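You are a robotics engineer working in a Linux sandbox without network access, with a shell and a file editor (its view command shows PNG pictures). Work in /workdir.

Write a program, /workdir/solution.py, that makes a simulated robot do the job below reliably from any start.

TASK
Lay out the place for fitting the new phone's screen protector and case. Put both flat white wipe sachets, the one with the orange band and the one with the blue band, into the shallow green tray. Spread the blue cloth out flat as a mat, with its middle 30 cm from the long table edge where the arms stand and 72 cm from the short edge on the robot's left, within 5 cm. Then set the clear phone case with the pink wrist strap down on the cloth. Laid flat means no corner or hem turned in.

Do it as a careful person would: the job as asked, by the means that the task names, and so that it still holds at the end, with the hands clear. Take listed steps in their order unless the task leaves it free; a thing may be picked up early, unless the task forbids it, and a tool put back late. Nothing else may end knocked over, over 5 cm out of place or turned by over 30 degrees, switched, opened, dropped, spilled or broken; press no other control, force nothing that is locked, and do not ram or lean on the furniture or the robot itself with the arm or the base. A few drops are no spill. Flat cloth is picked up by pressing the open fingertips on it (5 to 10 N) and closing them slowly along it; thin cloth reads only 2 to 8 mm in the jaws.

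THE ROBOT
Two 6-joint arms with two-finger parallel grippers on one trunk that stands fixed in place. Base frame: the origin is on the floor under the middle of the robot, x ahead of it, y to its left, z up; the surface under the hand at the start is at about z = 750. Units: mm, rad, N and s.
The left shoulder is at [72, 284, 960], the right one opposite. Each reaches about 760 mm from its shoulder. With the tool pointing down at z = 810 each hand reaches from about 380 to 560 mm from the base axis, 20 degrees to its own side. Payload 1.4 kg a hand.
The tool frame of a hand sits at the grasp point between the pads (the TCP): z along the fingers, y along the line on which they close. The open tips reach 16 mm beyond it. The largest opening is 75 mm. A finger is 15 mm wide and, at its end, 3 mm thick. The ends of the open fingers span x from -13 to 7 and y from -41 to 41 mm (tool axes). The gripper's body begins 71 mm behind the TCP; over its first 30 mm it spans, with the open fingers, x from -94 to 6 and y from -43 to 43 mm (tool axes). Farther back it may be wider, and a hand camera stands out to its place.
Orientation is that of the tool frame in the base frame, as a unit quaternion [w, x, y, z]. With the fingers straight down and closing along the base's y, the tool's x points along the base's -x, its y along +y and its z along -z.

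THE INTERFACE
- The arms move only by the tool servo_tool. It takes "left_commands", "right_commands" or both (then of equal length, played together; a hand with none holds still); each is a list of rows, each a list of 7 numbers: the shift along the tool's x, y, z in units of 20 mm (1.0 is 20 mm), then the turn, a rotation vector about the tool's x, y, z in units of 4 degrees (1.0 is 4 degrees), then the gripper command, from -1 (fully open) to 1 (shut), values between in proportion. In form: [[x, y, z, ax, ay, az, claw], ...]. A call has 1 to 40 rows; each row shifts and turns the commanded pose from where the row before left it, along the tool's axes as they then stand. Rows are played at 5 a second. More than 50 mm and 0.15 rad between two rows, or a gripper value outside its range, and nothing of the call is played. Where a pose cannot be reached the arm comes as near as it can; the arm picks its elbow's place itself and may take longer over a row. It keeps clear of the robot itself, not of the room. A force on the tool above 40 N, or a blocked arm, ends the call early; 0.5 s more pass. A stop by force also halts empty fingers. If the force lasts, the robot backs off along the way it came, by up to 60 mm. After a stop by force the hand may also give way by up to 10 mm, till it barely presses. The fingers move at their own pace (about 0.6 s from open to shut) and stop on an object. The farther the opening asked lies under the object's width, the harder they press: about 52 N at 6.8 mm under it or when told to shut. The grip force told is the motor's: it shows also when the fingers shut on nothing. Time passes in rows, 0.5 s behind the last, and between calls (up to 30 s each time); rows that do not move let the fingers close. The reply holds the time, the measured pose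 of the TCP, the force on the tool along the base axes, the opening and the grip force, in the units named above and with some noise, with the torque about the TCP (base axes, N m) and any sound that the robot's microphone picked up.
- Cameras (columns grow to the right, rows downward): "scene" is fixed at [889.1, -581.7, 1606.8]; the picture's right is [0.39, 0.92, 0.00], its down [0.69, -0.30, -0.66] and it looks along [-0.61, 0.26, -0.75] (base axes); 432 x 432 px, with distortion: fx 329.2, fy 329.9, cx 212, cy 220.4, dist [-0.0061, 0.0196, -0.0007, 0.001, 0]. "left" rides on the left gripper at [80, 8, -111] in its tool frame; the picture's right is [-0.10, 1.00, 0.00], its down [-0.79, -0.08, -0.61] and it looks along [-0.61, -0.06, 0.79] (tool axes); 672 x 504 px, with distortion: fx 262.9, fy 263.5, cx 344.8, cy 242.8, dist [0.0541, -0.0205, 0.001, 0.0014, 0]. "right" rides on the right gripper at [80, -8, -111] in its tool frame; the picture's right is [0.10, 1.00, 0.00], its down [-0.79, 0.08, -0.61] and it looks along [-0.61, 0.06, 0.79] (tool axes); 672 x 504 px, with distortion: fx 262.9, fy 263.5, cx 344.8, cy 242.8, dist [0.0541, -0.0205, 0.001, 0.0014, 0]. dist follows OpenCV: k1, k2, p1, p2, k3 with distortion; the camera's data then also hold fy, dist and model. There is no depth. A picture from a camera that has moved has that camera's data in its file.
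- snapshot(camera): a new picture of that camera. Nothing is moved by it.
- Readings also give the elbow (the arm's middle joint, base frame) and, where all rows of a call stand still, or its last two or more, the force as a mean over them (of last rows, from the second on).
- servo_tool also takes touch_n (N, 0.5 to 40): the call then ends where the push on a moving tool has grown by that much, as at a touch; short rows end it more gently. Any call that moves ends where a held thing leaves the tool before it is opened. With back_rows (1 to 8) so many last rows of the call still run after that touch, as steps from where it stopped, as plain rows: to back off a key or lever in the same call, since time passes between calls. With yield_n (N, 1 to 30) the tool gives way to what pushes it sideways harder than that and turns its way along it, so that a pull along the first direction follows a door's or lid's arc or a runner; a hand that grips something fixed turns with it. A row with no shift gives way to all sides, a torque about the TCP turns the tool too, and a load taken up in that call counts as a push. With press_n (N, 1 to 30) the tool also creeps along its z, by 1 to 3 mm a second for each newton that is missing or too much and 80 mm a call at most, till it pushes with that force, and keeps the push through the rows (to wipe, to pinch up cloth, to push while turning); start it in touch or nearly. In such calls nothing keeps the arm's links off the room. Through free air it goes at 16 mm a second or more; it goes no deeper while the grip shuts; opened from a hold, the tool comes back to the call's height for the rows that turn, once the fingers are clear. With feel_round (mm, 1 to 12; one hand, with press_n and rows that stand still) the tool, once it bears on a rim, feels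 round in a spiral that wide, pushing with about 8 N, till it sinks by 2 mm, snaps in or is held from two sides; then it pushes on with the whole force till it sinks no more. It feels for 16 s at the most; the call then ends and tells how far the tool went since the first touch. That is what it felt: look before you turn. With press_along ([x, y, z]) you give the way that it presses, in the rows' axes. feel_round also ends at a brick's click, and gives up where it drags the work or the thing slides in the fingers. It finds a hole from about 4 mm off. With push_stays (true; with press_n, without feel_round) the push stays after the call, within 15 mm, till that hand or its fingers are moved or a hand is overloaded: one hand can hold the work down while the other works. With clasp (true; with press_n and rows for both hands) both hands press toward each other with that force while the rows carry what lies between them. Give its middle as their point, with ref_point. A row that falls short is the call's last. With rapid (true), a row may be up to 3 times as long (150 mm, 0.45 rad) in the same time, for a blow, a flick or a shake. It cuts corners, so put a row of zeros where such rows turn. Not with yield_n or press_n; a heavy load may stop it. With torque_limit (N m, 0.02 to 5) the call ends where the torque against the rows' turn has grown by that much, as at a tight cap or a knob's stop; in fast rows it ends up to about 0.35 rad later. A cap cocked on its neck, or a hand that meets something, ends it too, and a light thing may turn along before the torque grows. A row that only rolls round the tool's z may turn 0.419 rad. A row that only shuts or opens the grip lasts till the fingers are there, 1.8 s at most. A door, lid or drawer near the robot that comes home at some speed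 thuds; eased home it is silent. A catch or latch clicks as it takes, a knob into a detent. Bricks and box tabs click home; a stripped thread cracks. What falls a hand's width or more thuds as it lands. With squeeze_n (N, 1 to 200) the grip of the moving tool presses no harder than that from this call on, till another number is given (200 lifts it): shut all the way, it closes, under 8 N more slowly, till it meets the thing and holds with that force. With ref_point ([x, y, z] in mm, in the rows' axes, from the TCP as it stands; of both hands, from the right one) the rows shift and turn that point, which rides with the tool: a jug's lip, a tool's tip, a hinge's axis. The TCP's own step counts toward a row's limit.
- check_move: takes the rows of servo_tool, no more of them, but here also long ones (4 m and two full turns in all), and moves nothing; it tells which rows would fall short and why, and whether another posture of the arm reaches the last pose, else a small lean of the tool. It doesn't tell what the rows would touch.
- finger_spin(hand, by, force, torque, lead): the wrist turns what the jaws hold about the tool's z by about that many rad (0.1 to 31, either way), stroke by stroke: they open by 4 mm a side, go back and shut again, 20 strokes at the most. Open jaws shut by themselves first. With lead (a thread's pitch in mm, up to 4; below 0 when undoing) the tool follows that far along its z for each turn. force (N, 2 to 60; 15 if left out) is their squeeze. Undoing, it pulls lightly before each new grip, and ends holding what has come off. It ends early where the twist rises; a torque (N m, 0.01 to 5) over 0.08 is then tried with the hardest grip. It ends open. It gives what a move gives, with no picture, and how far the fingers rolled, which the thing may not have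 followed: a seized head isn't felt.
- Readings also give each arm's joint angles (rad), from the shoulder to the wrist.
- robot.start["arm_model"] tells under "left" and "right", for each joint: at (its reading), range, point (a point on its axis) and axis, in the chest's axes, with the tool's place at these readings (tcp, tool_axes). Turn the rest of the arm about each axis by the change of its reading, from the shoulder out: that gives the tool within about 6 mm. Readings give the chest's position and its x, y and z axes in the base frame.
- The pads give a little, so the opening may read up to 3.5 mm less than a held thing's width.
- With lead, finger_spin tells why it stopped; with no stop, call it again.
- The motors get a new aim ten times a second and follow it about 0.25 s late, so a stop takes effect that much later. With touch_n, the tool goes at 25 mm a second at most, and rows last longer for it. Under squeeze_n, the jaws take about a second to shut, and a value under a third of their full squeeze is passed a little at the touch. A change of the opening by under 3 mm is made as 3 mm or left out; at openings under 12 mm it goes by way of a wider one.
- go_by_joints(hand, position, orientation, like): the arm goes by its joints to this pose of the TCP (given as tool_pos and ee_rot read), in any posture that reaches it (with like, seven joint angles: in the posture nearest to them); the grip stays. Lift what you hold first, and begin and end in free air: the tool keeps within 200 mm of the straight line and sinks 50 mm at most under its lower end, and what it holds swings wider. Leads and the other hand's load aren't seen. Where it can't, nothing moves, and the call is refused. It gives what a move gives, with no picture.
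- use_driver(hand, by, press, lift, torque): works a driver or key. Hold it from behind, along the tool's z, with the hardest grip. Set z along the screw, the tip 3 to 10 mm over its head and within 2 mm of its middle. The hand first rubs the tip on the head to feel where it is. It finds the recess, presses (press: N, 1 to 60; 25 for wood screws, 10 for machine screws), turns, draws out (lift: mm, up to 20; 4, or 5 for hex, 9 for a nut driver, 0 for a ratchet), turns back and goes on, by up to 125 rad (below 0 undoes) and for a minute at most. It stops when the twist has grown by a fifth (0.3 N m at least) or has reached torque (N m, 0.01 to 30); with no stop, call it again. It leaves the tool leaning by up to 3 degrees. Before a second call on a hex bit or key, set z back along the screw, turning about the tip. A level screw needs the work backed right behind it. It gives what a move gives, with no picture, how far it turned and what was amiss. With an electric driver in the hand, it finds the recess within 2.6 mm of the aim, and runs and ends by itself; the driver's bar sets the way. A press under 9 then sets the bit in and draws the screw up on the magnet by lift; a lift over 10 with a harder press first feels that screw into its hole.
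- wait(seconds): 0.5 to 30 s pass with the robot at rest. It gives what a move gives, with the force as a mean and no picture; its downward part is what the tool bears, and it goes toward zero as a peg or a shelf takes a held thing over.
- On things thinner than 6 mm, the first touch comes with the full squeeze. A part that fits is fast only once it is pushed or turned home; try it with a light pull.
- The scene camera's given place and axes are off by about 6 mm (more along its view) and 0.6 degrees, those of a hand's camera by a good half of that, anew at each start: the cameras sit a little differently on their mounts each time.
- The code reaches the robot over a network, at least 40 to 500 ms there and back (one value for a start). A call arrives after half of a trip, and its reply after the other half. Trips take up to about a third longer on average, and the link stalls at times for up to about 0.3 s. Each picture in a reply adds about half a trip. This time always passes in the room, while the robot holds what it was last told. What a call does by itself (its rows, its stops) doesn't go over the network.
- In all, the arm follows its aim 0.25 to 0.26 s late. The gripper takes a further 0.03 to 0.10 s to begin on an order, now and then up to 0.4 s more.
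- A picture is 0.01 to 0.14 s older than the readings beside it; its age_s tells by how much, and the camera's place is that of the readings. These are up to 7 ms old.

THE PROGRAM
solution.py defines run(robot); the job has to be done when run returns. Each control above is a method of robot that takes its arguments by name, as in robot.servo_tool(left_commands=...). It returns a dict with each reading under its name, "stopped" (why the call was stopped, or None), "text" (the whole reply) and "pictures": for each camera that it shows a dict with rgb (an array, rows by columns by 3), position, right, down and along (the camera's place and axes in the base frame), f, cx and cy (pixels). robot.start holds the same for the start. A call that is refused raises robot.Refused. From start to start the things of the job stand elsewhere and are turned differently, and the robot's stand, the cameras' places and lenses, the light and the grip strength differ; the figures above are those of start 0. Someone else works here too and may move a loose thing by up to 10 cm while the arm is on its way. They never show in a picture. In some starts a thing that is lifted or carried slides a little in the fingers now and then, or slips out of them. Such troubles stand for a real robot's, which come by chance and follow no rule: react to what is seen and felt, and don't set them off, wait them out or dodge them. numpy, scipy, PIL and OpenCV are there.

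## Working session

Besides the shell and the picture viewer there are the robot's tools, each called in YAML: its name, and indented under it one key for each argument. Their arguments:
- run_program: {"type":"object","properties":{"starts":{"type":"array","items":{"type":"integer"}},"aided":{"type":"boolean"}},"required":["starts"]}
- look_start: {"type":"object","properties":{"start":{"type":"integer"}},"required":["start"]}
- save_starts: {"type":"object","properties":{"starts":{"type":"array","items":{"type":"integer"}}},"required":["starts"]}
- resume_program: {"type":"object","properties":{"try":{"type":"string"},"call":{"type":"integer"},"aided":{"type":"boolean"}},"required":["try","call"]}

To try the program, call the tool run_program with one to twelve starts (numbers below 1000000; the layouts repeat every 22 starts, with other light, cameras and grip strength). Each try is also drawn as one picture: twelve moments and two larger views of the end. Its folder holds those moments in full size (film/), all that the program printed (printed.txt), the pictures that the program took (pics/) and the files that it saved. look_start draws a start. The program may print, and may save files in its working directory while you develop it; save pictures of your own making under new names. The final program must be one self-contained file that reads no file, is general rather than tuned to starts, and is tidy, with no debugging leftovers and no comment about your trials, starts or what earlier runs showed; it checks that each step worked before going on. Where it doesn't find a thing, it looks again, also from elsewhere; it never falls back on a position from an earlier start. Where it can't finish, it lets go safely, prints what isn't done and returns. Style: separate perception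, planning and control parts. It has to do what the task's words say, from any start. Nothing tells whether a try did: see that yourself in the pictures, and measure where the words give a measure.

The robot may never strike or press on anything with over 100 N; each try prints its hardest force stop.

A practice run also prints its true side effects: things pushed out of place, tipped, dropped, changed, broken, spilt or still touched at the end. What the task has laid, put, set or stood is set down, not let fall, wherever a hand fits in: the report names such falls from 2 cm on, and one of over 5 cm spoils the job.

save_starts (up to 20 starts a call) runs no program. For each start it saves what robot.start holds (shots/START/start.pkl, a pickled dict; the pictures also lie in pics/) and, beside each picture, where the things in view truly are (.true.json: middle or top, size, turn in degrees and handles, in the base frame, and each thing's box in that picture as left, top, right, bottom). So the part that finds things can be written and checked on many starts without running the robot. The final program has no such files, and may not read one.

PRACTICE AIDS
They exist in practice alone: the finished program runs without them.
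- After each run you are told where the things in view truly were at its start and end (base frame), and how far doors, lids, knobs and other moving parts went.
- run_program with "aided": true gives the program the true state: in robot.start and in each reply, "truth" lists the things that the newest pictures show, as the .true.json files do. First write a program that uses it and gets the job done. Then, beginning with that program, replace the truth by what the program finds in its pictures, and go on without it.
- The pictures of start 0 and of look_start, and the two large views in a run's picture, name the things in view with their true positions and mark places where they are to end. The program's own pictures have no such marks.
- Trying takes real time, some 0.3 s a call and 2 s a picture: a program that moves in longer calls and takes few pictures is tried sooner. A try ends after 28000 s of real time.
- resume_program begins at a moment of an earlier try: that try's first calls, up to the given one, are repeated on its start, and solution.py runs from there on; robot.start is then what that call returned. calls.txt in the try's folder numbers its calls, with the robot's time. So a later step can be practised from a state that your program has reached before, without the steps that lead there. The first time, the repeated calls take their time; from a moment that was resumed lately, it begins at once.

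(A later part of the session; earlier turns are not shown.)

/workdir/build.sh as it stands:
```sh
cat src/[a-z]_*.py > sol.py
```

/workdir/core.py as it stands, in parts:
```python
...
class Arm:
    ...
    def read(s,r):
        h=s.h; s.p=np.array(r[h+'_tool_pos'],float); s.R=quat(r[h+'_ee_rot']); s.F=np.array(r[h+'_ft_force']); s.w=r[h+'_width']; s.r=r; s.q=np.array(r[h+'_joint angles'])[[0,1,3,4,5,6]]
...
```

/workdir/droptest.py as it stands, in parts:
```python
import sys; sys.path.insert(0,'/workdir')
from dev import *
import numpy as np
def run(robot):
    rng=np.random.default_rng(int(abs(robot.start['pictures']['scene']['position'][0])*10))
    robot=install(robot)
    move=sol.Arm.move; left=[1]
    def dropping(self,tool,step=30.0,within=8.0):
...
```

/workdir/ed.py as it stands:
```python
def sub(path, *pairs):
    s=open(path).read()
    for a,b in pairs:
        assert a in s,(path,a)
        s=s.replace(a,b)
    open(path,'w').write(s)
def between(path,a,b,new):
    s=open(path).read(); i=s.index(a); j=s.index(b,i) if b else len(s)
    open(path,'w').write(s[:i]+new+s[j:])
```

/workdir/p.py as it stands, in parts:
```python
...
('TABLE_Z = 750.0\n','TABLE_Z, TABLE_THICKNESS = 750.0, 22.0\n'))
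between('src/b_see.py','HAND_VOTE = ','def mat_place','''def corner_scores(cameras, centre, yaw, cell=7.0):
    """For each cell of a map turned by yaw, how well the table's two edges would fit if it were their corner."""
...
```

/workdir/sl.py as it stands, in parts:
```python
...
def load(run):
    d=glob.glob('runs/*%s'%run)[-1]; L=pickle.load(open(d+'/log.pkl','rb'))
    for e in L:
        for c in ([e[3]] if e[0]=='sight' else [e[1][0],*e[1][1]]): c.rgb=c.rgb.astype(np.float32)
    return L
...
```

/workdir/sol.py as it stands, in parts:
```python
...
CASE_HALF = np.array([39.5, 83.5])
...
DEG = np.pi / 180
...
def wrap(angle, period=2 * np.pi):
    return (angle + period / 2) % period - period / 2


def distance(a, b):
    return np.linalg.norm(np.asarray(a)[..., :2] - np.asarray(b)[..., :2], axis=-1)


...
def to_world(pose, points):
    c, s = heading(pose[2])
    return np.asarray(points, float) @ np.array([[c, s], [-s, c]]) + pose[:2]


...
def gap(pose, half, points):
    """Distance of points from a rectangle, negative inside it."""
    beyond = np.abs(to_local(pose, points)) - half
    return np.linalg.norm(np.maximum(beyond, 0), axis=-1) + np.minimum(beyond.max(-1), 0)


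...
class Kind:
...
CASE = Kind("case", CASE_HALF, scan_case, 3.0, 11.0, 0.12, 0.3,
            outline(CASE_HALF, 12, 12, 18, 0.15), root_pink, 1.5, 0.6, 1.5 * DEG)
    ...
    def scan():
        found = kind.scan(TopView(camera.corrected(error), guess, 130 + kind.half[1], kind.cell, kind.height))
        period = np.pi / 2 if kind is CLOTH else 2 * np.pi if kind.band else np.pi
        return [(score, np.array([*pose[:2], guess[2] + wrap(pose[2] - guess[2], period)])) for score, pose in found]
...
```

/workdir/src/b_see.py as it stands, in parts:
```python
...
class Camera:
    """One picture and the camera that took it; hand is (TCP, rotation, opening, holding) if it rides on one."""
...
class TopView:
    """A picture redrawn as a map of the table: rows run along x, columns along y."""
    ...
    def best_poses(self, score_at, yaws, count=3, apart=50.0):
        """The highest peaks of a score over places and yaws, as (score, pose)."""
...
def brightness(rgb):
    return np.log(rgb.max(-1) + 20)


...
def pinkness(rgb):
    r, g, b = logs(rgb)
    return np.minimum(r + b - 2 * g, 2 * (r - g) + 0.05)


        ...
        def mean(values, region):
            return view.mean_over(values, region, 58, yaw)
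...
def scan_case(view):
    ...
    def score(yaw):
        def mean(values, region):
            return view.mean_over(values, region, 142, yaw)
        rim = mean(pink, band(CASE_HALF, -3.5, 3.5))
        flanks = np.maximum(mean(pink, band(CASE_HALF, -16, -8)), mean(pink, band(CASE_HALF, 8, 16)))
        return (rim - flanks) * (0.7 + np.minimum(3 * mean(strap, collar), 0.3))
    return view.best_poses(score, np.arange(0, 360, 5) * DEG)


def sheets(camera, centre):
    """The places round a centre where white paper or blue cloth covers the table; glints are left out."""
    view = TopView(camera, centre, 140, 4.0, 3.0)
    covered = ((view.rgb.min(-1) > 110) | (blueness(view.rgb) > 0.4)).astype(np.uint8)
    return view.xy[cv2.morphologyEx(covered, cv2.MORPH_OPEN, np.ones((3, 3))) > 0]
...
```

View /workdir/m.png

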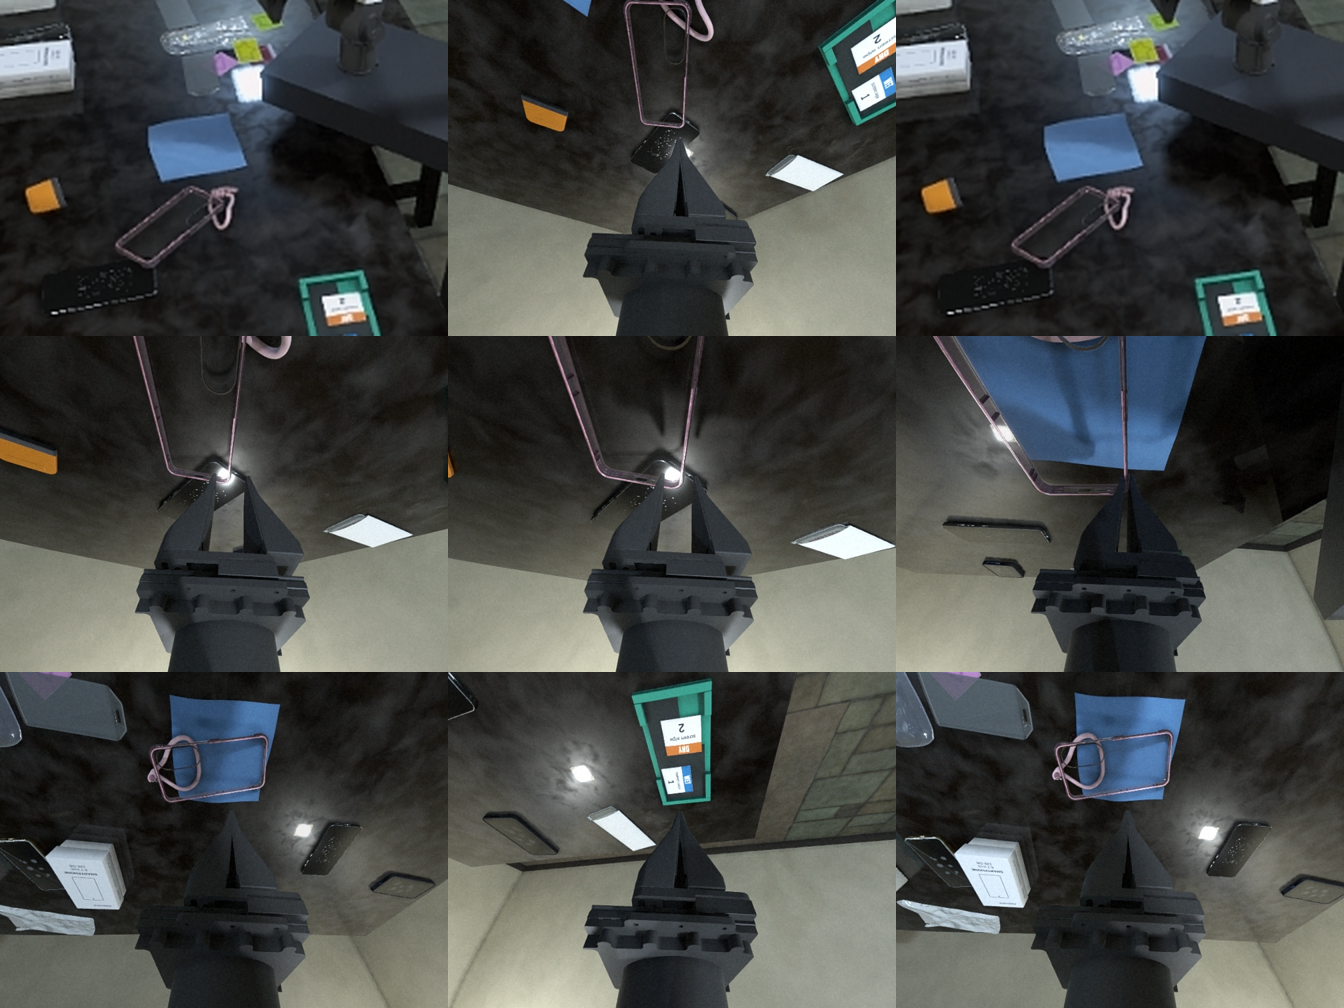

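```bash
cd /workdir && python - <<'E'
from ed import *
sub('src/b_see.py',
('''        return (rim - flanks) * (0.7 + np.minimum(3 * mean(strap, collar), 0.3))
    return view.best_poses(score, np.arange(0, 360, 5) * DEG)
''','''        return (rim - flanks) * (0.7 + np.minimum(3 * mean(strap, collar), 0.3))

    def strap_at_end(pose):     # the strap may also lie bunched beside or under its end
        near = distance(view.xy, to_world(pose, [0, CASE_HALF[1]])) < 75
        return strap[near & (np.abs(gap(pose, CASE_HALF, view.xy)) > 9)].sum()
    return [(height, max(pose, pose - [0, 0, np.pi], key=strap_at_end))
            for height, pose in view.best_poses(score, np.arange(0, 360, 5) * DEG)]
'''))
sub('src/b_see.py',('[(height, max(pose, pose - [0, 0, np.pi], key=strap_at_end))\n            for height, pose in','[(peak, max(pose, pose - [0, 0, np.pi], key=strap_at_end))\n            for peak, pose in'))
E
sh build.sh; cat > q.py <<'E'
from sol import *
import json,glob,pickle,os
from PIL import Image
def cam(p):
    j=json.load(open(p+'.json')); j['rgb']=np.array(Image.open(p+'.png').convert('RGB')); return Camera(j)
def sums(view,pose):
    pink = np.clip(pinkness(view.rgb), 0, 0.15) / 0.15
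    strap = pink * np.clip(brightness(view.rgb) - 4.2, 0, 0.5) * 2
    out=[]
    for p in (pose,pose-[0,0,np.pi]):
        near = distance(view.xy, to_world(p, [0, CASE_HALF[1]])) < 75
        out.append(strap[near & (np.abs(gap(p, CASE_HALF, view.xy)) > 9)].sum())
    return out
R=[]
for d in sorted(glob.glob('shots/*'),key=lambda s:int(s.split('/')[1])):
    f=glob.glob(d+'/pics/*scene*.true.json')
    if not f: continue
    T=json.load(open(f[0])); T=T if isinstance(T,list) else T['things']
    c=[t for t in T if t['name']=='clear phone case']
    if not c: continue
    sc=cam(f[0][:-10]); t=np.array([*c[0]['centre'][:2],c[0]['yaw']*DEG])
    v=TopView(sc,t,200,3.0,11); s,case=CASE.scan(v)[0]
    a,b=sums(v,case); R.append((a/(b+1),d,a,b,wrap(case[2]-t[2])/DEG))
R.sort(); print(len(R), 'wrong', sum(abs(r[4])>30 for r in R)); [print('%.1f %s %.0f %.0f %.0f'%r) for r in R[:6]]
for p,g in (('runs/039_start7/pics/155_scene',(465,-415)),('runs/039_start7/pics/158_right',(465,-415)),('runs/039_start7/pics/195_right',(275,-520))):
    v=TopView(cam(p),g,200,3.0,11); s,case=CASE.scan(v)[0]; print(p,round(s,2),case[:2],case[2]/DEG,sums(v,case))
E
python q.py
```

```text
102 wrong 0
2.0 shots/47 187 93 3
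2.4 shots/74 193 78 3
2.7 shots/22 159 58 3
3.8 shots/42 181 47 -2
4.0 shots/43 180 44 -2
4.5 shots/96 150 32 3
runs/039_start7/pics/155_scene 0.21 [ 460. -405.] 80.0 [np.float32(221.94856), np.float32(48.384468)]
runs/039_start7/pics/158_right 0.47 [ 475. -420.] 80.00000000000001 [np.float32(48.442955), np.float32(1.8877337)]
runs/039_start7/pics/195_right 0.28 [ 282. -546.] 150.0 [np.float32(117.63257), np.float32(0.4665048)]
```

```bash
cd /workdir && python - <<'E'
s=open('q.py').read()
s=s.replace("    out=[]\n","    import sys\n    m=sys.argv[1]\n    if m=='th': strap=cv2.morphologyEx(strap,cv2.MORPH_TOPHAT,np.ones((7,7)))\n    if m=='sq': strap=strap*pink**2\n    if m=='both': strap=cv2.morphologyEx(strap*pink,cv2.MORPH_TOPHAT,np.ones((7,7)))\n    out=[]\n")
open('q.py','w').write(s)
E
python q.py th > a.txt & python q.py sq > b.txt; wait; python q.py both; cat a.txt b.txt
```

```text
102 wrong 0
12.1 shots/74 185 14 3
15.0 shots/47 182 11 3
19.4 shots/64 146 7 3
20.5 shots/55 133 5 3
23.4 shots/22 157 6 3
26.0 shots/17 168 5 -2
runs/039_start7/pics/155_scene 0.21 [ 460. -405.] 80.0 [np.float32(131.74927), np.float32(48.2143)]
runs/039_start7/pics/158_right 0.47 [ 475. -420.] 80.00000000000001 [np.float32(45.797394), np.float32(0.26606953)]
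runs/039_start7/pics/195_right 0.28 [ 282. -546.] 150.0 [np.float32(113.49867), np.float32(0.071331)]
102 wrong 0
3.2 shots/47 186 56 3
3.7 shots/74 187 50 3
5.7 shots/96 148 25 3
6.5 shots/91 168 25 3
6.5 shots/22 159 23 3
7.0 shots/30 170 23 -2
runs/039_start7/pics/155_scene 0.21 [ 460. -405.] 80.0 [np.float32(137.86237), np.float32(48.384468)]
runs/039_start7/pics/158_right 0.47 [ 475. -420.] 80.00000000000001 [np.float32(48.442955), np.float32(1.8877337)]
runs/039_start7/pics/195_right 0.28 [ 282. -546.] 150.0 [np.float32(117.63257), np.float32(0.4665048)]
102 wrong 0
25.1 shots/2 26 0 3
26.9 shots/64 149 5 3
27.2 shots/17 161 5 -2
28.0 shots/55 166 5 3
30.7 shots/74 190 5 3
34.1 shots/93 164 4 3
runs/039_start7/pics/155_scene 0.21 [ 460. -405.] 80.0 [np.float32(198.72638), np.float32(48.066566)]
runs/039_start7/pics/158_right 0.47 [ 475. -420.] 80.00000000000001 [np.float32(43.737667), np.float32(0.05609124)]
runs/039_start7/pics/195_right 0.28 [ 282. -546.] 150.0 [np.float32(110.75378), np.float32(0.01861362)]
```

```bash
cd /workdir && python - <<'E'
from ed import *
sub('src/b_see.py',
('return strap[near & (np.abs(gap(pose, CASE_HALF, view.xy)) > 9)].sum()','return (strap * pink ** 2)[near & (np.abs(gap(pose, CASE_HALF, view.xy)) > 9)].sum()'))
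E
sh build.sh; python q.py sq | head -3; grep -n "def scan_case" -A26 sol.py; sed -n 8,16p runs/039_start3/out.txt | cut -c1-170;  sed -n 126,142p runs/039_start3/out.txt | cut -c1-170
```

```text
102 wrong 0
25.1 shots/2 26 0 3
26.9 shots/64 149 5 3
300:def scan_case(view):
301-    """A thin pink outline, with the pink strap at one end."""
302-    pink = np.clip(pinkness(view.rgb), 0, 0.15) / 0.15
303-    strap = pink * np.clip(brightness(view.rgb) - 4.2, 0, 0.5) * 2
304-
305-    def collar(x, y):
306-        return (np.hypot(x, y - CASE_HALF[1]) < 55) & (y > CASE_HALF[1] + 8)
307-
308-    def score(yaw):
309-        def mean(values, region):
310-            return view.mean_over(values, region, 142, yaw)
311-        rim = mean(pink, band(CASE_HALF, -3.5, 3.5))
312-        flanks = np.maximum(mean(pink, band(CASE_HALF, -16, -8)), mean(pink, band(CASE_HALF, 8, 16)))
313-        return (rim - flanks) * (0.7 + np.minimum(3 * mean(strap, collar), 0.3))
314-
315-    def strap_at_end(pose):     # the strap may also lie bunched beside or under its end
316-        near = distance(view.xy, to_world(pose, [0, CASE_HALF[1]])) < 75
317-        return (strap * pink ** 2)[near & (np.abs(gap(pose, CASE_HALF, view.xy)) > 9)].sum()
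318-    return [(peak, max(pose, pose - [0, 0, np.pi], key=strap_at_end))
319-            for peak, pose in view.best_poses(score, np.arange(0, 360, 5) * DEG)]
320-
321-
322-def sheets(camera, centre):
323-    """The places round a centre where white paper or blue cloth covers the table; glints are left out."""
324-    view = TopView(camera, centre, 140, 4.0, 3.0)
325-    covered = ((view.rgb.min(-1) > 110) | (blueness(view.rgb) > 0.4)).astype(np.uint8)
326-    return view.xy[cv2.morphologyEx(covered, cv2.MORPH_OPEN, np.ones((3, 3))) > 0]
  7 l  6r (456 361 h172 y20 p0.4 s-0.3) w0.0 F[-11   0  -3]  
  9  see tray (329 412 58) e[-0.3 -0.6 -4.3] 0.50/0.50 guess (328 414 60)
 10 l 11r (346 292 h167 y90 p-0.1 s0.5) w0.0 F[5 1 1]  
 12  see tray (329 413 58) e[ 0.5  0.5 -5.5] 0.83/0.86 guess (328 414 60)
 13 l 13r (266 329 h287 y9 p17.1 s0.2) w0.0 F[3 2 2]  
    find tray (344 406 60)
!!! SETBACK 14 the tray is not where it was expected
Setback: the tray is not where it was expected
    find tray (344 406 60)
FORCED DROP 0.7865196545742852
!!! SETBACK 146 forced drop
Setback: forced drop
147 l 20r (271 329 h286 y7 p16.7 s-0.3) w0.0 F[-2  0 -4]  
    find case (421 25 -180)
    chose right (460 -33 h0 y90 p15.0 s0.0) (418 -61 h120 y90 p15.0 s0.0) (358 -228 h120 y-15 p15.0 s0.0) (441 -250 h0 y-15 p15.0 s0.0)
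151 r 16r (442 -48 h83 y89 p15.5 s-1.0) w26.0 F[-6 -4  0]  
153  see case NONE guess (421 25 -180)
!!! SETBACK 153 the case is not where it was expected
Setback: the case is not where it was expected
154 r 16r (271 -326 h287 y-8 p16.5 s-0.1) w26.0 F[-2  1 -5]  
156 l 14r (406 42 h175 y-37 p12.7 s0.3) w0.0 F[-9  5 -2]  
158  see case (436 10 180) e[ 1.6 -2.  -2.4] 0.74/1.00 guess (433 4 -180)
    find case (436 10 180)
159 l 14r (269 328 h293 y8 p17.1 s0.3) w0.0 F[ 2 -2  3]  
    chose right (475 -48 h0 y90 p0.0 s0.0) (431 -74 h120 y90 p0.0 s0.0) (358 -228 h120 y-15 p0.0 s0.0) (441 -250 h0 y-15 p0.0 s0.0)
162 r 16r (458 -66 h80 y89 p0.2 s-0.5) w26.0 F[-10  -8  -1]  
```

```bash
cd /workdir && sh build.sh && cp sol.py solution.py && python -c "import solution" && md5sum solution.py
```

```text
3b6290d8fd6482f101eb93a4a06540c1  solution.py
```

run_program:
  starts: [2200,2201,2202,2203,2204,2205,2206,2207,2208,2209,2210]

```text
start 2200: the program ran to its end; ended at 282 s after 171 calls; force stops 0; side effects: none; picture: runs/040_start2200/film.png
truly, at the start (base frame, mm): dry wipe sachet middle [372.0, 95.0, 751.0], turned 150.0 degrees; fitting tray middle [465.0, -35.0, 756.0], turned 143.0 degrees; wet wipe sachet middle [301.0, -40.0, 751.0], turned 33.0 degrees; microfibre cloth middle [178.0, -252.0, 751.0], its own corners [[170.0, -144.0, 751.0], [74.0, -256.0, 751.0], [184.0, -355.0, 751.0], [280.0, -243.0, 751.0]], 100% lying open; clear middle patch top [163.0, -474.0, 750.0], turned -135.0 degrees; clear phone case middle [641.0, -98.0, 758.0], turned -178.0 degrees; new phone middle [501.0, -394.0, 755.0], turned -135.0 degrees; felt squeegee middle [406.0, -597.0, 753.0], turned -123.0 degrees; wrist strap middle [598.0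, -240.0, 754.0]; strap collar middle [640.0, -205.0, 756.0], turned to -0.8 degrees (shut -95.0, open 95.0); screen protector middle [629.0, -58.0, 751.0], turned 145.0 degrees; backing film middle [632.0, -60.0, 751.0], turned 145.0 degrees; paper sleeve middle [638.0, -46.0, 752.0]
truly, at the end (base frame, mm): dry wipe sachet middle [445.0, -64.0, 755.0], turned -37.0 degrees; fitting tray middle [464.0, -37.0, 756.0], turned 143.0 degrees; wet wipe sachet middle [482.0, -5.0, 755.0], turned 54.0 degrees; microfibre cloth middle [153.0, -470.0, 750.0], its own corners [[168.0, -364.0, 751.0], [51.0, -454.0, 751.0], [139.0, -572.0, 751.0], [254.0, -483.0, 751.0]], 100% lying open; clear middle patch top [163.0, -474.0, 750.0], turned -135.0 degrees; clear phone case middle [157.0, -487.0, 756.0], turned -73.0 degrees; strap collar middle [259.0, -448.0, 756.0], turned to 1.0 degrees (shut -95.0, open 95.0); strap ring middle [242.0, -457.0, 756.0], turned to 34.4 degrees (shut -55.0, open 105.0); wrist strap middle [311.0, -453.0, 754.0]; new phone middle [501.0, -394.0, 755.0], turned -135.0 degrees; felt squeegee middle [406.0, -597.0, 753.0], turned -123.0 degrees
truly, parts that move: strap collar turns from -95 (shut) to 95 (open) degrees: -0.8 at the start, -2.7 to 87.2 on the way, 1 at the end; strap ring turns from -55 (shut) to 105 (open) degrees: 0.1 at the start, 0.1 to 37.3 on the way, 34.4 at the end; new phone power key slides from 0 (shut) to 1 (open) mm: -0 at the start, -0 to -0 on the way, -0 at the end; new phone volume down key slides from 0 (shut) to 1 (open) mm: -0 at the start, -0 to -0 on the way, -0 at the end; new phone volume up key slides from 0 (shut) to 1 (open) mm: -0 at the start, -0 to -0 on the way, -0 at the end
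The job is done.

start 2201: the program ran to its end; ended at 272 s after 191 calls; force stops 0; side effects: none; picture: runs/040_start2201/film.png
truly, at the start (base frame, mm): dry wipe sachet middle [198.0, 232.0, 751.0], turned 33.0 degrees; fitting tray middle [351.0, 235.0, 756.0], turned -10.0 degrees; wet wipe sachet middle [211.0, 84.0, 751.0], turned 159.0 degrees; microfibre cloth middle [304.0, -52.0, 751.0], its own corners [[222.0, 18.0, 751.0], [234.0, -129.0, 751.0], [381.0, -121.0, 751.0], [369.0, 26.0, 751.0]], 100% lying open; clear middle patch top [450.0, -220.0, 750.0], turned -90.0 degrees; clear phone case middle [522.0, 384.0, 758.0], turned -133.0 degrees; wrist strap middle [593.0, 253.0, 754.0]; card holder middle [411.0, -407.0, 752.0], turned -92.0 degrees; triangle card middle [369.0, -431.0, 751.0], turned -54.0 degrees; new phone middle [632.0, 76.0, 755.0], turned -90.0 degrees; trapezium card middle [286.0, -441.0, 750.0], turned -86.0 degrees; screen protector middle [486.0, 404.0, 751.0], turned -170.0 degrees; backing film middle [490.0, 405.0, 751.0], turned -170.0 degrees; strap collar middle [597.0, 308.0, 756.0], turned to -0.8 degrees (shut -95.0, open 95.0); circle card middle [350.0, -453.0, 750.0], turned -90.0 degrees; paper sleeve middle [484.0, 419.0, 752.0]
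truly, at the end (base frame, mm): dry wipe sachet middle [359.0, 273.0, 755.0], turned -12.0 degrees; fitting tray middle [350.0, 237.0, 756.0], turned -10.0 degrees; wet wipe sachet middle [348.0, 196.0, 755.0], turned 170.0 degrees; microfibre cloth middle [461.0, -214.0, 751.0], its own corners [[376.0, -148.0, 751.0], [395.0, -294.0, 751.0], [542.0, -279.0, 751.0], [522.0, -132.0, 751.0]], 100% lying open; clear middle patch top [450.0, -220.0, 750.0], turned -90.0 degrees; clear phone case middle [465.0, -216.0, 756.0], turned 15.0 degrees; trapezium card middle [286.0, -441.0, 750.0], turned -86.0 degrees; star card middle [309.0, -463.0, 751.0], turned -90.0 degrees; triangle card middle [369.0, -431.0, 751.0], turned -54.0 degrees; circle card middle [350.0, -453.0, 750.0], turned -90.0 degrees; card holder middle [411.0, -407.0, 752.0], turned -92.0 degrees; square card middle [250.0, -558.0, 750.0], turned -80.0 degrees; clear wrapper middle [383.0, -533.0, 752.0]; screen protector middle [487.0, 404.0, 752.0], turned -170.0 degrees; backing film middle [490.0, 405.0, 752.0], turned -170.0 degrees; paper sleeve middle [484.0, 419.0, 753.0]
truly, parts that move: strap collar turns from -95 (shut) to 95 (open) degrees: -0.8 at the start, -12 to 92.7 on the way, 1 at the end; new phone power key slides from 0 (shut) to 1 (open) mm: -0 at the start, -0 to -0 on the way, -0 at the end; strap ring turns from -55 (shut) to 105 (open) degrees: 0.1 at the start, -19.6 to 50.1 on the way, 36.7 at the end
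The job is done.

start 2202: the program ran to its end; ended at 316 s after 202 calls; force stops 0; side effects: none; picture: runs/040_start2202/film.png
truly, at the start (base frame, mm): dry wipe sachet middle [243.0, 289.0, 751.0], turned -105.0 degrees; fitting tray middle [366.0, 461.0, 756.0], turned -17.0 degrees; wet wipe sachet middle [237.0, 114.0, 751.0], turned -29.0 degrees; microfibre cloth middle [354.0, -2.0, 751.0], its own corners [[272.0, 69.0, 751.0], [284.0, -79.0, 751.0], [431.0, -71.0, 751.0], [419.0, 76.0, 751.0]], 100% lying open; clear middle patch top [500.0, -170.0, 750.0], turned -90.0 degrees; clear phone case middle [572.0, 434.0, 758.0], turned -133.0 degrees; trapezium card middle [336.0, -391.0, 750.0], turned -85.0 degrees; screen protector middle [536.0, 454.0, 751.0], turned -170.0 degrees; backing film middle [540.0, 455.0, 751.0], turned -170.0 degrees; paper sleeve middle [534.0, 469.0, 752.0]; wrist strap middle [643.0, 303.0, 754.0]; triangle card middle [420.0, -381.0, 751.0], turned -54.0 degrees; card holder middle [462.0, -357.0, 752.0], turned -92.0 degrees; star card middle [360.0, -413.0, 751.0], turned -90.0 degrees; circle card middle [400.0, -403.0, 750.0], turned -90.0 degrees; strap collar middle [647.0, 358.0, 756.0], turned to -0.8 degrees (shut -95.0, open 95.0)
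truly, at the end (base frame, mm): dry wipe sachet middle [360.0, 435.0, 755.0], turned -107.0 degrees; fitting tray middle [366.0, 462.0, 756.0], turned -17.0 degrees; wet wipe sachet middle [378.0, 509.0, 755.0], turned -18.0 degrees; microfibre cloth middle [497.0, -168.0, 750.0], its own corners [[417.0, -96.0, 751.0], [426.0, -243.0, 751.0], [573.0, -238.0, 751.0], [564.0, -91.0, 751.0]], 100% lying open; clear middle patch top [500.0, -170.0, 750.0], turned -90.0 degrees; clear phone case middle [499.0, -161.0, 756.0], turned 73.0 degrees; trapezium card middle [336.0, -391.0, 750.0], turned -85.0 degrees; star card middle [360.0, -413.0, 751.0], turned -90.0 degrees; circle card middle [400.0, -403.0, 750.0], turned -90.0 degrees; triangle card middle [420.0, -381.0, 751.0], turned -54.0 degrees; square card middle [300.0, -508.0, 750.0], turned -80.0 degrees; card holder middle [462.0, -357.0, 752.0], turned -92.0 degrees; wrist strap middle [345.0, -121.0, 754.0]; strap collar middle [393.0, -142.0, 756.0], turned to 1.0 degrees (shut -95.0, open 95.0); clear wrapper middle [433.0, -483.0, 752.0]; screen protector middle [539.0, 457.0, 752.0], turned -168.0 degrees
truly, parts that move: strap collar turns from -95 (shut) to 95 (open) degrees: -0.8 at the start, -11.4 to 89.9 on the way, 1 at the end; strap ring turns from -55 (shut) to 105 (open) degrees: 0.1 at the start, -5.7 to 72.8 on the way, 46.7 at the end; new phone power key slides from 0 (shut) to 1 (open) mm: -0 at the start, -0 to -0 on the way, -0 at the end; new phone volume down key slides from 0 (shut) to 1 (open) mm: -0 at the start, -0 to -0 on the way, -0 at the end; new phone volume up key slides from 0 (shut) to 1 (open) mm: -0 at the start, -0 to -0 on the way, -0 at the end
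Setback: the right hand was stopped: stopped in row 5 (right hand): the held thing left the tool; the commanded pose is now the measured one
The job is done.

start 2203: the program ran to its end; ended at 242 s after 168 calls; force stops 0; side effects: none; picture: runs/040_start2203/film.png
truly, at the start (base frame, mm): dry wipe sachet middle [253.0, 228.0, 751.0], turned 178.0 degrees; fitting tray middle [327.0, 416.0, 756.0], turned -122.0 degrees; wet wipe sachet middle [376.0, 134.0, 751.0], turned -149.0 degrees; microfibre cloth middle [354.0, -52.0, 751.0], its own corners [[272.0, 18.0, 751.0], [284.0, -129.0, 751.0], [431.0, -121.0, 751.0], [419.0, 26.0, 751.0]], 100% lying open; clear middle patch top [500.0, -220.0, 750.0], turned -90.0 degrees; clear phone case middle [572.0, 384.0, 758.0], turned -133.0 degrees; screen protector middle [536.0, 404.0, 751.0], turned -170.0 degrees; backing film middle [540.0, 405.0, 751.0], turned -170.0 degrees; paper sleeve middle [534.0, 419.0, 752.0]; wrist strap middle [643.0, 253.0, 754.0]; strap collar middle [647.0, 308.0, 756.0], turned to -0.8 degrees (shut -95.0, open 95.0); new phone middle [682.0, 76.0, 755.0], turned -90.0 degrees; trapezium card middle [336.0, -441.0, 750.0], turned -86.0 degrees
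truly, at the end (base frame, mm): dry wipe sachet middle [299.0, 438.0, 755.0], turned -122.0 degrees; fitting tray middle [325.0, 417.0, 756.0], turned -122.0 degrees; wet wipe sachet middle [362.0, 398.0, 755.0], turned -122.0 degrees; microfibre cloth middle [501.0, -215.0, 750.0], its own corners [[421.0, -143.0, 751.0], [430.0, -290.0, 751.0], [577.0, -285.0, 751.0], [568.0, -137.0, 751.0]], 100% lying open; clear middle patch top [500.0, -220.0, 750.0], turned -90.0 degrees; clear phone case middle [503.0, -210.0, 756.0], turned 76.0 degrees; trapezium card middle [336.0, -441.0, 750.0], turned -86.0 degrees; star card middle [359.0, -463.0, 751.0], turned -90.0 degrees; wrist strap middle [349.0, -168.0, 754.0]; strap collar middle [396.0, -193.0, 756.0], turned to 1.2 degrees (shut -95.0, open 95.0); circle card middle [400.0, -453.0, 750.0], turned -90.0 degrees; triangle card middle [419.0, -431.0, 751.0], turned -54.0 degrees; card holder middle [461.0, -407.0, 752.0], turned -92.0 degrees; square card middle [300.0, -558.0, 750.0], turned -80.0 degrees; clear wrapper middle [433.0, -533.0, 752.0]; screen protector middle [536.0, 404.0, 752.0], turned -170.0 degrees
truly, parts that move: strap collar turns from -95 (shut) to 95 (open) degrees: -0.8 at the start, -11.8 to 92.2 on the way, 1.2 at the end; strap ring turns from -55 (shut) to 105 (open) degrees: 0.1 at the start, -18.2 to 42.6 on the way, 40.1 at the end; new phone power key slides from 0 (shut) to 1 (open) mm: -0 at the start, -0 to -0 on the way, -0 at the end; new phone volume down key slides from 0 (shut) to 1 (open) mm: -0 at the start, -0 to -0 on the way, -0 at the end; new phone volume up key slides from 0 (shut) to 1 (open) mm: -0 at the start, -0 to -0 on the way, -0 at the end
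The job is done.

start 2204: the program ran to its end; ended at 333 s after 179 calls; force stops 0; side effects: none; picture: runs/040_start2204/film.png
truly, at the start (base frame, mm): dry wipe sachet middle [330.0, 86.0, 751.0], turned -56.0 degrees; fitting tray middle [502.0, 62.0, 756.0], turned 48.0 degrees; wet wipe sachet middle [359.0, 0.0, 751.0], turned 111.0 degrees; microfibre cloth middle [213.0, -216.0, 751.0], its own corners [[206.0, -109.0, 751.0], [110.0, -221.0, 751.0], [219.0, -319.0, 751.0], [315.0, -207.0, 751.0]], 100% lying open; clear middle patch top [198.0, -438.0, 750.0], turned -135.0 degrees; clear phone case middle [676.0, -63.0, 758.0], turned -178.0 degrees; felt squeegee middle [442.0, -562.0, 753.0], turned -123.0 degrees; new phone middle [536.0, -358.0, 755.0], turned -135.0 degrees; card holder middle [39.0, -543.0, 752.0], turned -137.0 degrees; triangle card middle [-8.0, -531.0, 751.0], turned -99.0 degrees; circle card middle [-37.0, -532.0, 750.0], turned -135.0 degrees; trapezium card middle [-74.0, -479.0, 750.0], turned -130.0 degrees; star card middle [-73.0, -511.0, 751.0], turned -135.0 degrees; screen protector middle [665.0, -23.0, 751.0], turned 145.0 degrees; backing film middle [668.0, -25.0, 751.0], turned 145.0 degrees; wrist strap middle [633.0, -205.0, 754.0]
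truly, at the end (base frame, mm): dry wipe sachet middle [467.0, 80.0, 755.0], turned 48.0 degrees; fitting tray middle [496.0, 64.0, 756.0], turned 47.0 degrees; wet wipe sachet middle [528.0, 35.0, 755.0], turned 47.0 degrees; microfibre cloth middle [202.0, -443.0, 750.0], its own corners [[218.0, -336.0, 751.0], [100.0, -425.0, 751.0], [185.0, -544.0, 751.0], [303.0, -456.0, 751.0]], 100% lying open; clear middle patch top [198.0, -438.0, 750.0], turned -135.0 degrees; clear phone case middle [224.0, -445.0, 756.0], turned -42.0 degrees; strap collar middle [291.0, -359.0, 756.0], turned to 0.8 degrees (shut -95.0, open 95.0); wrist strap middle [337.0, -335.0, 754.0]; new phone middle [536.0, -358.0, 755.0], turned -135.0 degrees; felt squeegee middle [442.0, -562.0, 753.0], turned -123.0 degrees; card holder middle [39.0, -543.0, 752.0], turned -137.0 degrees; triangle card middle [-8.0, -531.0, 751.0], turned -99.0 degrees
truly, parts that move: strap collar turns from -95 (shut) to 95 (open) degrees: -0.8 at the start, -0.8 to 90.2 on the way, 0.8 at the end; strap ring turns from -55 (shut) to 105 (open) degrees: 0.1 at the start, 0.1 to 39.5 on the way, 35.4 at the end; new phone power key slides from 0 (shut) to 1 (open) mm: -0 at the start, -0 to -0 on the way, -0 at the end; new phone volume down key slides from 0 (shut) to 1 (open) mm: -0 at the start, -0 to -0 on the way, -0 at the end; new phone volume up key slides from 0 (shut) to 1 (open) mm: -0 at the start, -0 to -0 on the way, -0 at the end
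The job is done.

start 2205: the program ran to its end; ended at 234 s after 160 calls; force stops 0; side effects: none; picture: runs/040_start2205/film.png
truly, at the start (base frame, mm): dry wipe sachet middle [434.0, 83.0, 751.0], turned -159.0 degrees; fitting tray middle [488.0, -206.0, 756.0], turned -142.0 degrees; wet wipe sachet middle [284.0, -194.0, 751.0], turned -40.0 degrees; microfibre cloth middle [213.0, -287.0, 751.0], its own corners [[206.0, -180.0, 751.0], [110.0, -292.0, 751.0], [219.0, -390.0, 751.0], [315.0, -278.0, 751.0]], 100% lying open; clear middle patch top [198.0, -509.0, 750.0], turned -135.0 degrees; clear phone case middle [676.0, -133.0, 758.0], turned -178.0 degrees; new phone middle [536.0, -429.0, 755.0], turned -135.0 degrees; wrist strap middle [633.0, -276.0, 754.0]; felt squeegee middle [442.0, -633.0, 753.0], turned -123.0 degrees; card holder middle [39.0, -614.0, 752.0], turned -137.0 degrees
truly, at the end (base frame, mm): dry wipe sachet middle [467.0, -185.0, 755.0], turned -143.0 degrees; fitting tray middle [491.0, -211.0, 756.0], turned -142.0 degrees; wet wipe sachet middle [515.0, -244.0, 755.0], turned -52.0 degrees; microfibre cloth middle [200.0, -517.0, 751.0], its own corners [[189.0, -411.0, 751.0], [97.0, -526.0, 751.0], [211.0, -620.0, 751.0], [299.0, -502.0, 751.0]], 100% lying open; clear middle patch top [198.0, -509.0, 750.0], turned -135.0 degrees; clear phone case middle [202.0, -518.0, 756.0], turned -15.0 degrees; wrist strap middle [258.0, -373.0, 754.0]; strap collar middle [224.0, -412.0, 756.0], turned to 1.0 degrees (shut -95.0, open 95.0); strap ring middle [221.0, -431.0, 756.0], turned to 29.3 degrees (shut -55.0, open 105.0); new phone middle [536.0, -429.0, 755.0], turned -135.0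 degrees
truly, parts that move: strap collar turns from -95 (shut) to 95 (open) degrees: -0.8 at the start, -0.8 to 89.8 on the way, 1 at the end; strap ring turns from -55 (shut) to 105 (open) degrees: 0.1 at the start, -32 to 30 on the way, 29.3 at the end
The job is done.

start 2206: the program ran to its end; ended at 374 s after 218 calls; force stops 0; side effects: none; picture: runs/040_start2206/film.png
truly, at the start (base frame, mm): dry wipe sachet middle [273.0, 206.0, 751.0], turned -29.0 degrees; fitting tray middle [345.0, 362.0, 756.0], turned -116.0 degrees; wet wipe sachet middle [299.0, 78.0, 751.0], turned -67.0 degrees; microfibre cloth middle [354.0, -52.0, 751.0], its own corners [[272.0, 19.0, 751.0], [284.0, -129.0, 751.0], [431.0, -121.0, 751.0], [419.0, 26.0, 751.0]], 100% lying open; clear middle patch top [500.0, -220.0, 750.0], turned -90.0 degrees; clear phone case middle [572.0, 384.0, 758.0], turned -133.0 degrees; screen protector middle [536.0, 404.0, 751.0], turned -170.0 degrees; backing film middle [540.0, 405.0, 751.0], turned -170.0 degrees; wrist strap middle [643.0, 253.0, 754.0]; paper sleeve middle [534.0, 419.0, 752.0]; strap collar middle [647.0, 308.0, 756.0], turned to -0.8 degrees (shut -95.0, open 95.0); new phone middle [682.0, 76.0, 755.0], turned -90.0 degrees; card holder middle [462.0, -407.0, 752.0], turned -92.0 degrees; trapezium card middle [336.0, -441.0, 750.0], turned -85.0 degrees; triangle card middle [420.0, -431.0, 751.0], turned -54.0 degrees; circle card middle [400.0, -453.0, 750.0], turned -90.0 degrees
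truly, at the end (base frame, mm): dry wipe sachet middle [313.0, 379.0, 755.0], turned 65.0 degrees; fitting tray middle [345.0, 361.0, 756.0], turned -116.0 degrees; wet wipe sachet middle [384.0, 354.0, 755.0], turned 64.0 degrees; microfibre cloth middle [495.0, -213.0, 750.0], its own corners [[414.0, -144.0, 751.0], [426.0, -290.0, 751.0], [572.0, -281.0, 751.0], [559.0, -134.0, 751.0]], 100% lying open; clear middle patch top [500.0, -220.0, 750.0], turned -90.0 degrees; clear phone case middle [502.0, -214.0, 756.0], turned 74.0 degrees; trapezium card middle [336.0, -441.0, 750.0], turned -85.0 degrees; star card middle [360.0, -463.0, 751.0], turned -90.0 degrees; wrist strap middle [349.0, -165.0, 754.0]; strap collar middle [396.0, -192.0, 756.0], turned to 1.0 degrees (shut -95.0, open 95.0); circle card middle [400.0, -453.0, 750.0], turned -90.0 degrees; triangle card middle [420.0, -431.0, 751.0], turned -54.0 degrees; card holder middle [462.0, -407.0, 752.0], turned -92.0 degrees; square card middle [300.0, -558.0, 750.0], turned -80.0 degrees; clear wrapper middle [433.0, -533.0, 752.0]; screen protector middle [537.0, 405.0, 752.0], turned -170.0 degrees
truly, parts that move: strap collar turns from -95 (shut) to 95 (open) degrees: -0.8 at the start, -2.7 to 93.2 on the way, 1 at the end; strap ring turns from -55 (shut) to 105 (open) degrees: 0.1 at the start, -1.6 to 50 on the way, 36.8 at the end
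Setback: the left hand was stopped: stopped in row 37 (left hand): the held thing left the tool; the commanded pose is now the measured one
The job is done.

start 2207: the program ran to its end; ended at 237 s after 158 calls; force stops 0; side effects: none; picture: runs/040_start2207/film.png
truly, at the start (base frame, mm): dry wipe sachet middle [479.0, 57.0, 751.0], turned 3.0 degrees; fitting tray middle [486.0, -83.0, 756.0], turned 132.0 degrees; wet wipe sachet middle [358.0, -164.0, 751.0], turned -37.0 degrees; microfibre cloth middle [284.0, -287.0, 751.0], its own corners [[276.0, -179.0, 751.0], [180.0, -291.0, 751.0], [290.0, -390.0, 751.0], [386.0, -278.0, 751.0]], 100% lying open; clear middle patch top [269.0, -509.0, 750.0], turned -135.0 degrees; clear phone case middle [747.0, -133.0, 758.0], turned -178.0 degrees; card holder middle [109.0, -614.0, 752.0], turned -137.0 degrees; new phone middle [607.0, -429.0, 755.0], turned -135.0 degrees; triangle card middle [63.0, -601.0, 751.0], turned -99.0 degrees; trapezium card middle [-3.0, -549.0, 750.0], turned -130.0 degrees; star card middle [-2.0, -582.0, 751.0], turned -135.0 degrees; felt squeegee middle [512.0, -632.0, 753.0], turned -123.0 degrees
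truly, at the end (base frame, mm): dry wipe sachet middle [452.0, -103.0, 755.0], turned -48.0 degrees; fitting tray middle [485.0, -84.0, 756.0], turned 132.0 degrees; wet wipe sachet middle [518.0, -63.0, 755.0], turned 41.0 degrees; microfibre cloth middle [284.0, -494.0, 750.0], its own corners [[276.0, -387.0, 751.0], [181.0, -499.0, 751.0], [290.0, -597.0, 751.0], [386.0, -485.0, 751.0]], 100% lying open; clear middle patch top [269.0, -509.0, 750.0], turned -135.0 degrees; clear phone case middle [286.0, -495.0, 756.0], turned 17.0 degrees; wrist strap middle [253.0, -340.0, 754.0]; strap collar middle [249.0, -393.0, 756.0], turned to 1.0 degrees (shut -95.0, open 95.0); card holder middle [109.0, -614.0, 752.0], turned -137.0 degrees
truly, parts that move: strap collar turns from -95 (shut) to 95 (open) degrees: -0.8 at the start, -0.8 to 87.4 on the way, 1 at the end; strap ring turns from -55 (shut) to 105 (open) degrees: 0.1 at the start, -33 to 38.6 on the way, 32.9 at the end
The job is done.

start 2208: the program ran to its end; ended at 415 s after 211 calls; force stops 0; side effects: none; picture: runs/040_start2208/film.png
truly, at the start (base frame, mm): dry wipe sachet middle [270.0, 301.0, 751.0], turned -143.0 degrees; fitting tray middle [351.0, 406.0, 756.0], turned 96.0 degrees; wet wipe sachet middle [339.0, 138.0, 751.0], turned -110.0 degrees; microfibre cloth middle [354.0, -2.0, 751.0], its own corners [[272.0, 68.0, 751.0], [284.0, -79.0, 751.0], [431.0, -71.0, 751.0], [419.0, 76.0, 751.0]], 100% lying open; clear middle patch top [500.0, -170.0, 750.0], turned -90.0 degrees; clear phone case middle [572.0, 434.0, 758.0], turned -133.0 degrees; trapezium card middle [336.0, -391.0, 750.0], turned -86.0 degrees; card holder middle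 [461.0, -357.0, 752.0], turned -92.0 degrees; triangle card middle [419.0, -381.0, 751.0], turned -54.0 degrees; wrist strap middle [643.0, 303.0, 754.0]; screen protector middle [536.0, 454.0, 751.0], turned -170.0 degrees; backing film middle [540.0, 455.0, 751.0], turned -170.0 degrees; circle card middle [400.0, -403.0, 750.0], turned -90.0 degrees; star card middle [359.0, -413.0, 751.0], turned -90.0 degrees; paper sleeve middle [534.0, 469.0, 752.0]; strap collar middle [647.0, 358.0, 756.0], turned to -0.8 degrees (shut -95.0, open 95.0)
truly, at the end (base frame, mm): dry wipe sachet middle [319.0, 396.0, 755.0], turned -77.0 degrees; fitting tray middle [364.0, 394.0, 756.0], turned 96.0 degrees; wet wipe sachet middle [397.0, 394.0, 755.0], turned -173.0 degrees; microfibre cloth middle [509.0, -169.0, 750.0], its own corners [[427.0, -100.0, 751.0], [439.0, -246.0, 751.0], [587.0, -238.0, 751.0], [574.0, -91.0, 751.0]], 100% lying open; clear middle patch top [500.0, -170.0, 750.0], turned -90.0 degrees; clear phone case middle [506.0, -170.0, 756.0], turned 75.0 degrees; trapezium card middle [336.0, -391.0, 750.0], turned -86.0 degrees; star card middle [359.0, -413.0, 751.0], turned -90.0 degrees; circle card middle [400.0, -403.0, 750.0], turned -90.0 degrees; triangle card middle [419.0, -381.0, 751.0], turned -54.0 degrees; square card middle [300.0, -508.0, 750.0], turned -80.0 degrees; card holder middle [461.0, -357.0, 752.0], turned -92.0 degrees; wrist strap middle [354.0, -129.0, 754.0]; strap collar middle [400.0, -152.0, 756.0], turned to 1.1 degrees (shut -95.0, open 95.0); clear wrapper middle [433.0, -483.0, 752.0]; screen protector middle [538.0, 456.0, 752.0], turned -168.0 degrees
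truly, parts that move: strap collar turns from -95 (shut) to 95 (open) degrees: -0.8 at the start, -0.8 to 90.4 on the way, 1.1 at the end; strap ring turns from -55 (shut) to 105 (open) degrees: 0.1 at the start, -25.4 to 44.1 on the way, 43.5 at the end
Setback: the left hand was stopped: stopped in row 37 (left hand): the held thing left the tool; the commanded pose is now the measured one
Setback: the left hand was stopped: stopped in row 30 (left hand): the held thing left the tool; the commanded pose is now the measured one
The job is done.

start 2209: the program ran to its end; ended at 456 s after 252 calls; force stops 0; side effects: none; picture: runs/040_start2209/film.png
truly, at the start (base frame, mm): dry wipe sachet middle [218.0, -38.0, 751.0], turned 118.0 degrees; fitting tray middle [445.0, -37.0, 756.0], turned 130.0 degrees; wet wipe sachet middle [293.0, -126.0, 751.0], turned -41.0 degrees; microfibre cloth middle [142.0, -287.0, 751.0], its own corners [[135.0, -179.0, 751.0], [39.0, -292.0, 751.0], [148.0, -390.0, 751.0], [244.0, -278.0, 751.0]], 100% lying open; clear middle patch top [127.0, -509.0, 750.0], turned -135.0 degrees; clear phone case middle [605.0, -133.0, 758.0], turned -178.0 degrees; new phone middle [465.0, -429.0, 755.0], turned -135.0 degrees; wrist strap middle [563.0, -275.0, 754.0]; screen protector middle [594.0, -93.0, 751.0], turned 145.0 degrees; backing film middle [597.0, -95.0, 751.0], turned 145.0 degrees; paper sleeve middle [603.0, -81.0, 752.0]; felt squeegee middle [371.0, -633.0, 753.0], turned -123.0 degrees; strap collar middle [604.0, -240.0, 756.0], turned to -0.8 degrees (shut -95.0, open 95.0)
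truly, at the end (base frame, mm): dry wipe sachet middle [416.0, -66.0, 755.0], turned 45.0 degrees; fitting tray middle [440.0, -48.0, 756.0], turned 135.0 degrees; wet wipe sachet middle [471.0, -30.0, 755.0], turned 45.0 degrees; microfibre cloth middle [122.0, -495.0, 751.0], its own corners [[165.0, -397.0, 751.0], [28.0, -452.0, 751.0], [80.0, -590.0, 751.0], [216.0, -533.0, 751.0]], 100% lying open; clear middle patch top [127.0, -509.0, 750.0], turned -135.0 degrees; clear phone case middle [129.0, -498.0, 756.0], turned -72.0 degrees; strap collar middle [230.0, -458.0, 756.0], turned to 0.9 degrees (shut -95.0, open 95.0); wrist strap middle [282.0, -463.0, 754.0]; strap ring middle [212.0, -466.0, 756.0], turned to 31.5 degrees (shut -55.0, open 105.0); new phone middle [465.0, -429.0, 755.0], turned -135.0 degrees; felt squeegee middle [371.0, -633.0, 753.0], turned -123.0 degrees
truly, parts that move: strap collar turns from -95 (shut) to 95 (open) degrees: -0.8 at the start, -0.8 to 90.5 on the way, 0.9 at the end; strap ring turns from -55 (shut) to 105 (open) degrees: 0.1 at the start, 0.1 to 37.7 on the way, 31.5 at the end; new phone power key slides from 0 (shut) to 1 (open) mm: -0 at the start, -0 to -0 on the way, -0 at the end; new phone volume down key slides from 0 (shut) to 1 (open) mm: -0 at the start, -0 to -0 on the way, -0 at the end; new phone volume up key slides from 0 (shut) to 1 (open) mm: -0 at the start, -0 to -0 on the way, -0 at the end
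Setback: the right hand was stopped: stopped in row 21 (right hand): the held thing left the tool; the commanded pose is now the measured one
Setback: the sachet with the orange band was not gripped
Setback: the sachet with the blue band was not gripped
The job is done.

start 2210: the program ran to its end; ended at 310 s after 217 calls; force stops 0; side effects: none; picture: runs/040_start2210/film.png
truly, at the start (base frame, mm): dry wipe sachet middle [267.0, 245.0, 751.0], turned -102.0 degrees; fitting tray middle [386.0, 256.0, 756.0], turned 169.0 degrees; wet wipe sachet middle [266.0, 138.0, 751.0], turned 104.0 degrees; microfibre cloth middle [354.0, -102.0, 751.0], its own corners [[272.0, -32.0, 751.0], [284.0, -179.0, 751.0], [431.0, -171.0, 751.0], [419.0, -24.0, 751.0]], 100% lying open; clear middle patch top [500.0, -270.0, 750.0], turned -90.0 degrees; clear phone case middle [572.0, 334.0, 758.0], turned -133.0 degrees; screen protector middle [536.0, 354.0, 751.0], turned -170.0 degrees; backing film middle [540.0, 355.0, 751.0], turned -170.0 degrees; paper sleeve middle [534.0, 369.0, 752.0]; trapezium card middle [336.0, -491.0, 750.0], turned -86.0 degrees; wrist strap middle [643.0, 203.0, 754.0]; card holder middle [461.0, -457.0, 752.0], turned -92.0 degrees; triangle card middle [419.0, -481.0, 751.0], turned -54.0 degrees; strap collar middle [647.0, 258.0, 756.0], turned to -0.8 degrees (shut -95.0, open 95.0); circle card middle [400.0, -503.0, 750.0], turned -90.0 degrees; star card middle [359.0, -513.0, 751.0], turned -90.0 degrees
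truly, at the end (base frame, mm): dry wipe sachet middle [381.0, 210.0, 755.0], turned -101.0 degrees; fitting tray middle [384.0, 248.0, 756.0], turned 169.0 degrees; wet wipe sachet middle [394.0, 289.0, 755.0], turned 169.0 degrees; microfibre cloth middle [500.0, -272.0, 750.0], its own corners [[419.0, -201.0, 751.0], [430.0, -348.0, 751.0], [577.0, -341.0, 751.0], [566.0, -194.0, 751.0]], 100% lying open; clear middle patch top [500.0, -270.0, 750.0], turned -90.0 degrees; clear phone case middle [501.0, -270.0, 756.0], turned 76.0 degrees; wrist strap middle [352.0, -221.0, 754.0]; strap collar middle [395.0, -251.0, 756.0], turned to 1.0 degrees (shut -95.0, open 95.0); strap ring middle [414.0, -253.0, 756.0], turned to 34.1 degrees (shut -55.0, open 105.0); trapezium card middle [336.0, -491.0, 750.0], turned -86.0 degrees; star card middle [359.0, -513.0, 751.0], turned -90.0 degrees; triangle card middle [419.0, -481.0, 751.0], turned -54.0 degrees; circle card middle [400.0, -503.0, 750.0], turned -90.0 degrees; card holder middle [461.0, -457.0, 752.0], turned -92.0 degrees; paper sleeve middle [534.0, 370.0, 753.0]; screen protector middle [537.0, 355.0, 752.0], turned -170.0 degrees
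truly, parts that move: strap collar turns from -95 (shut) to 95 (open) degrees: -0.8 at the start, -12.4 to 90.6 on the way, 1 at the end; strap ring turns from -55 (shut) to 105 (open) degrees: 0.1 at the start, -25.3 to 40.2 on the way, 34.1 at the end; new phone power key slides from 0 (shut) to 1 (open) mm: -0 at the start, -0 to -0 on the way, -0 at the end
Setback: the case was not gripped
The job is done.
```

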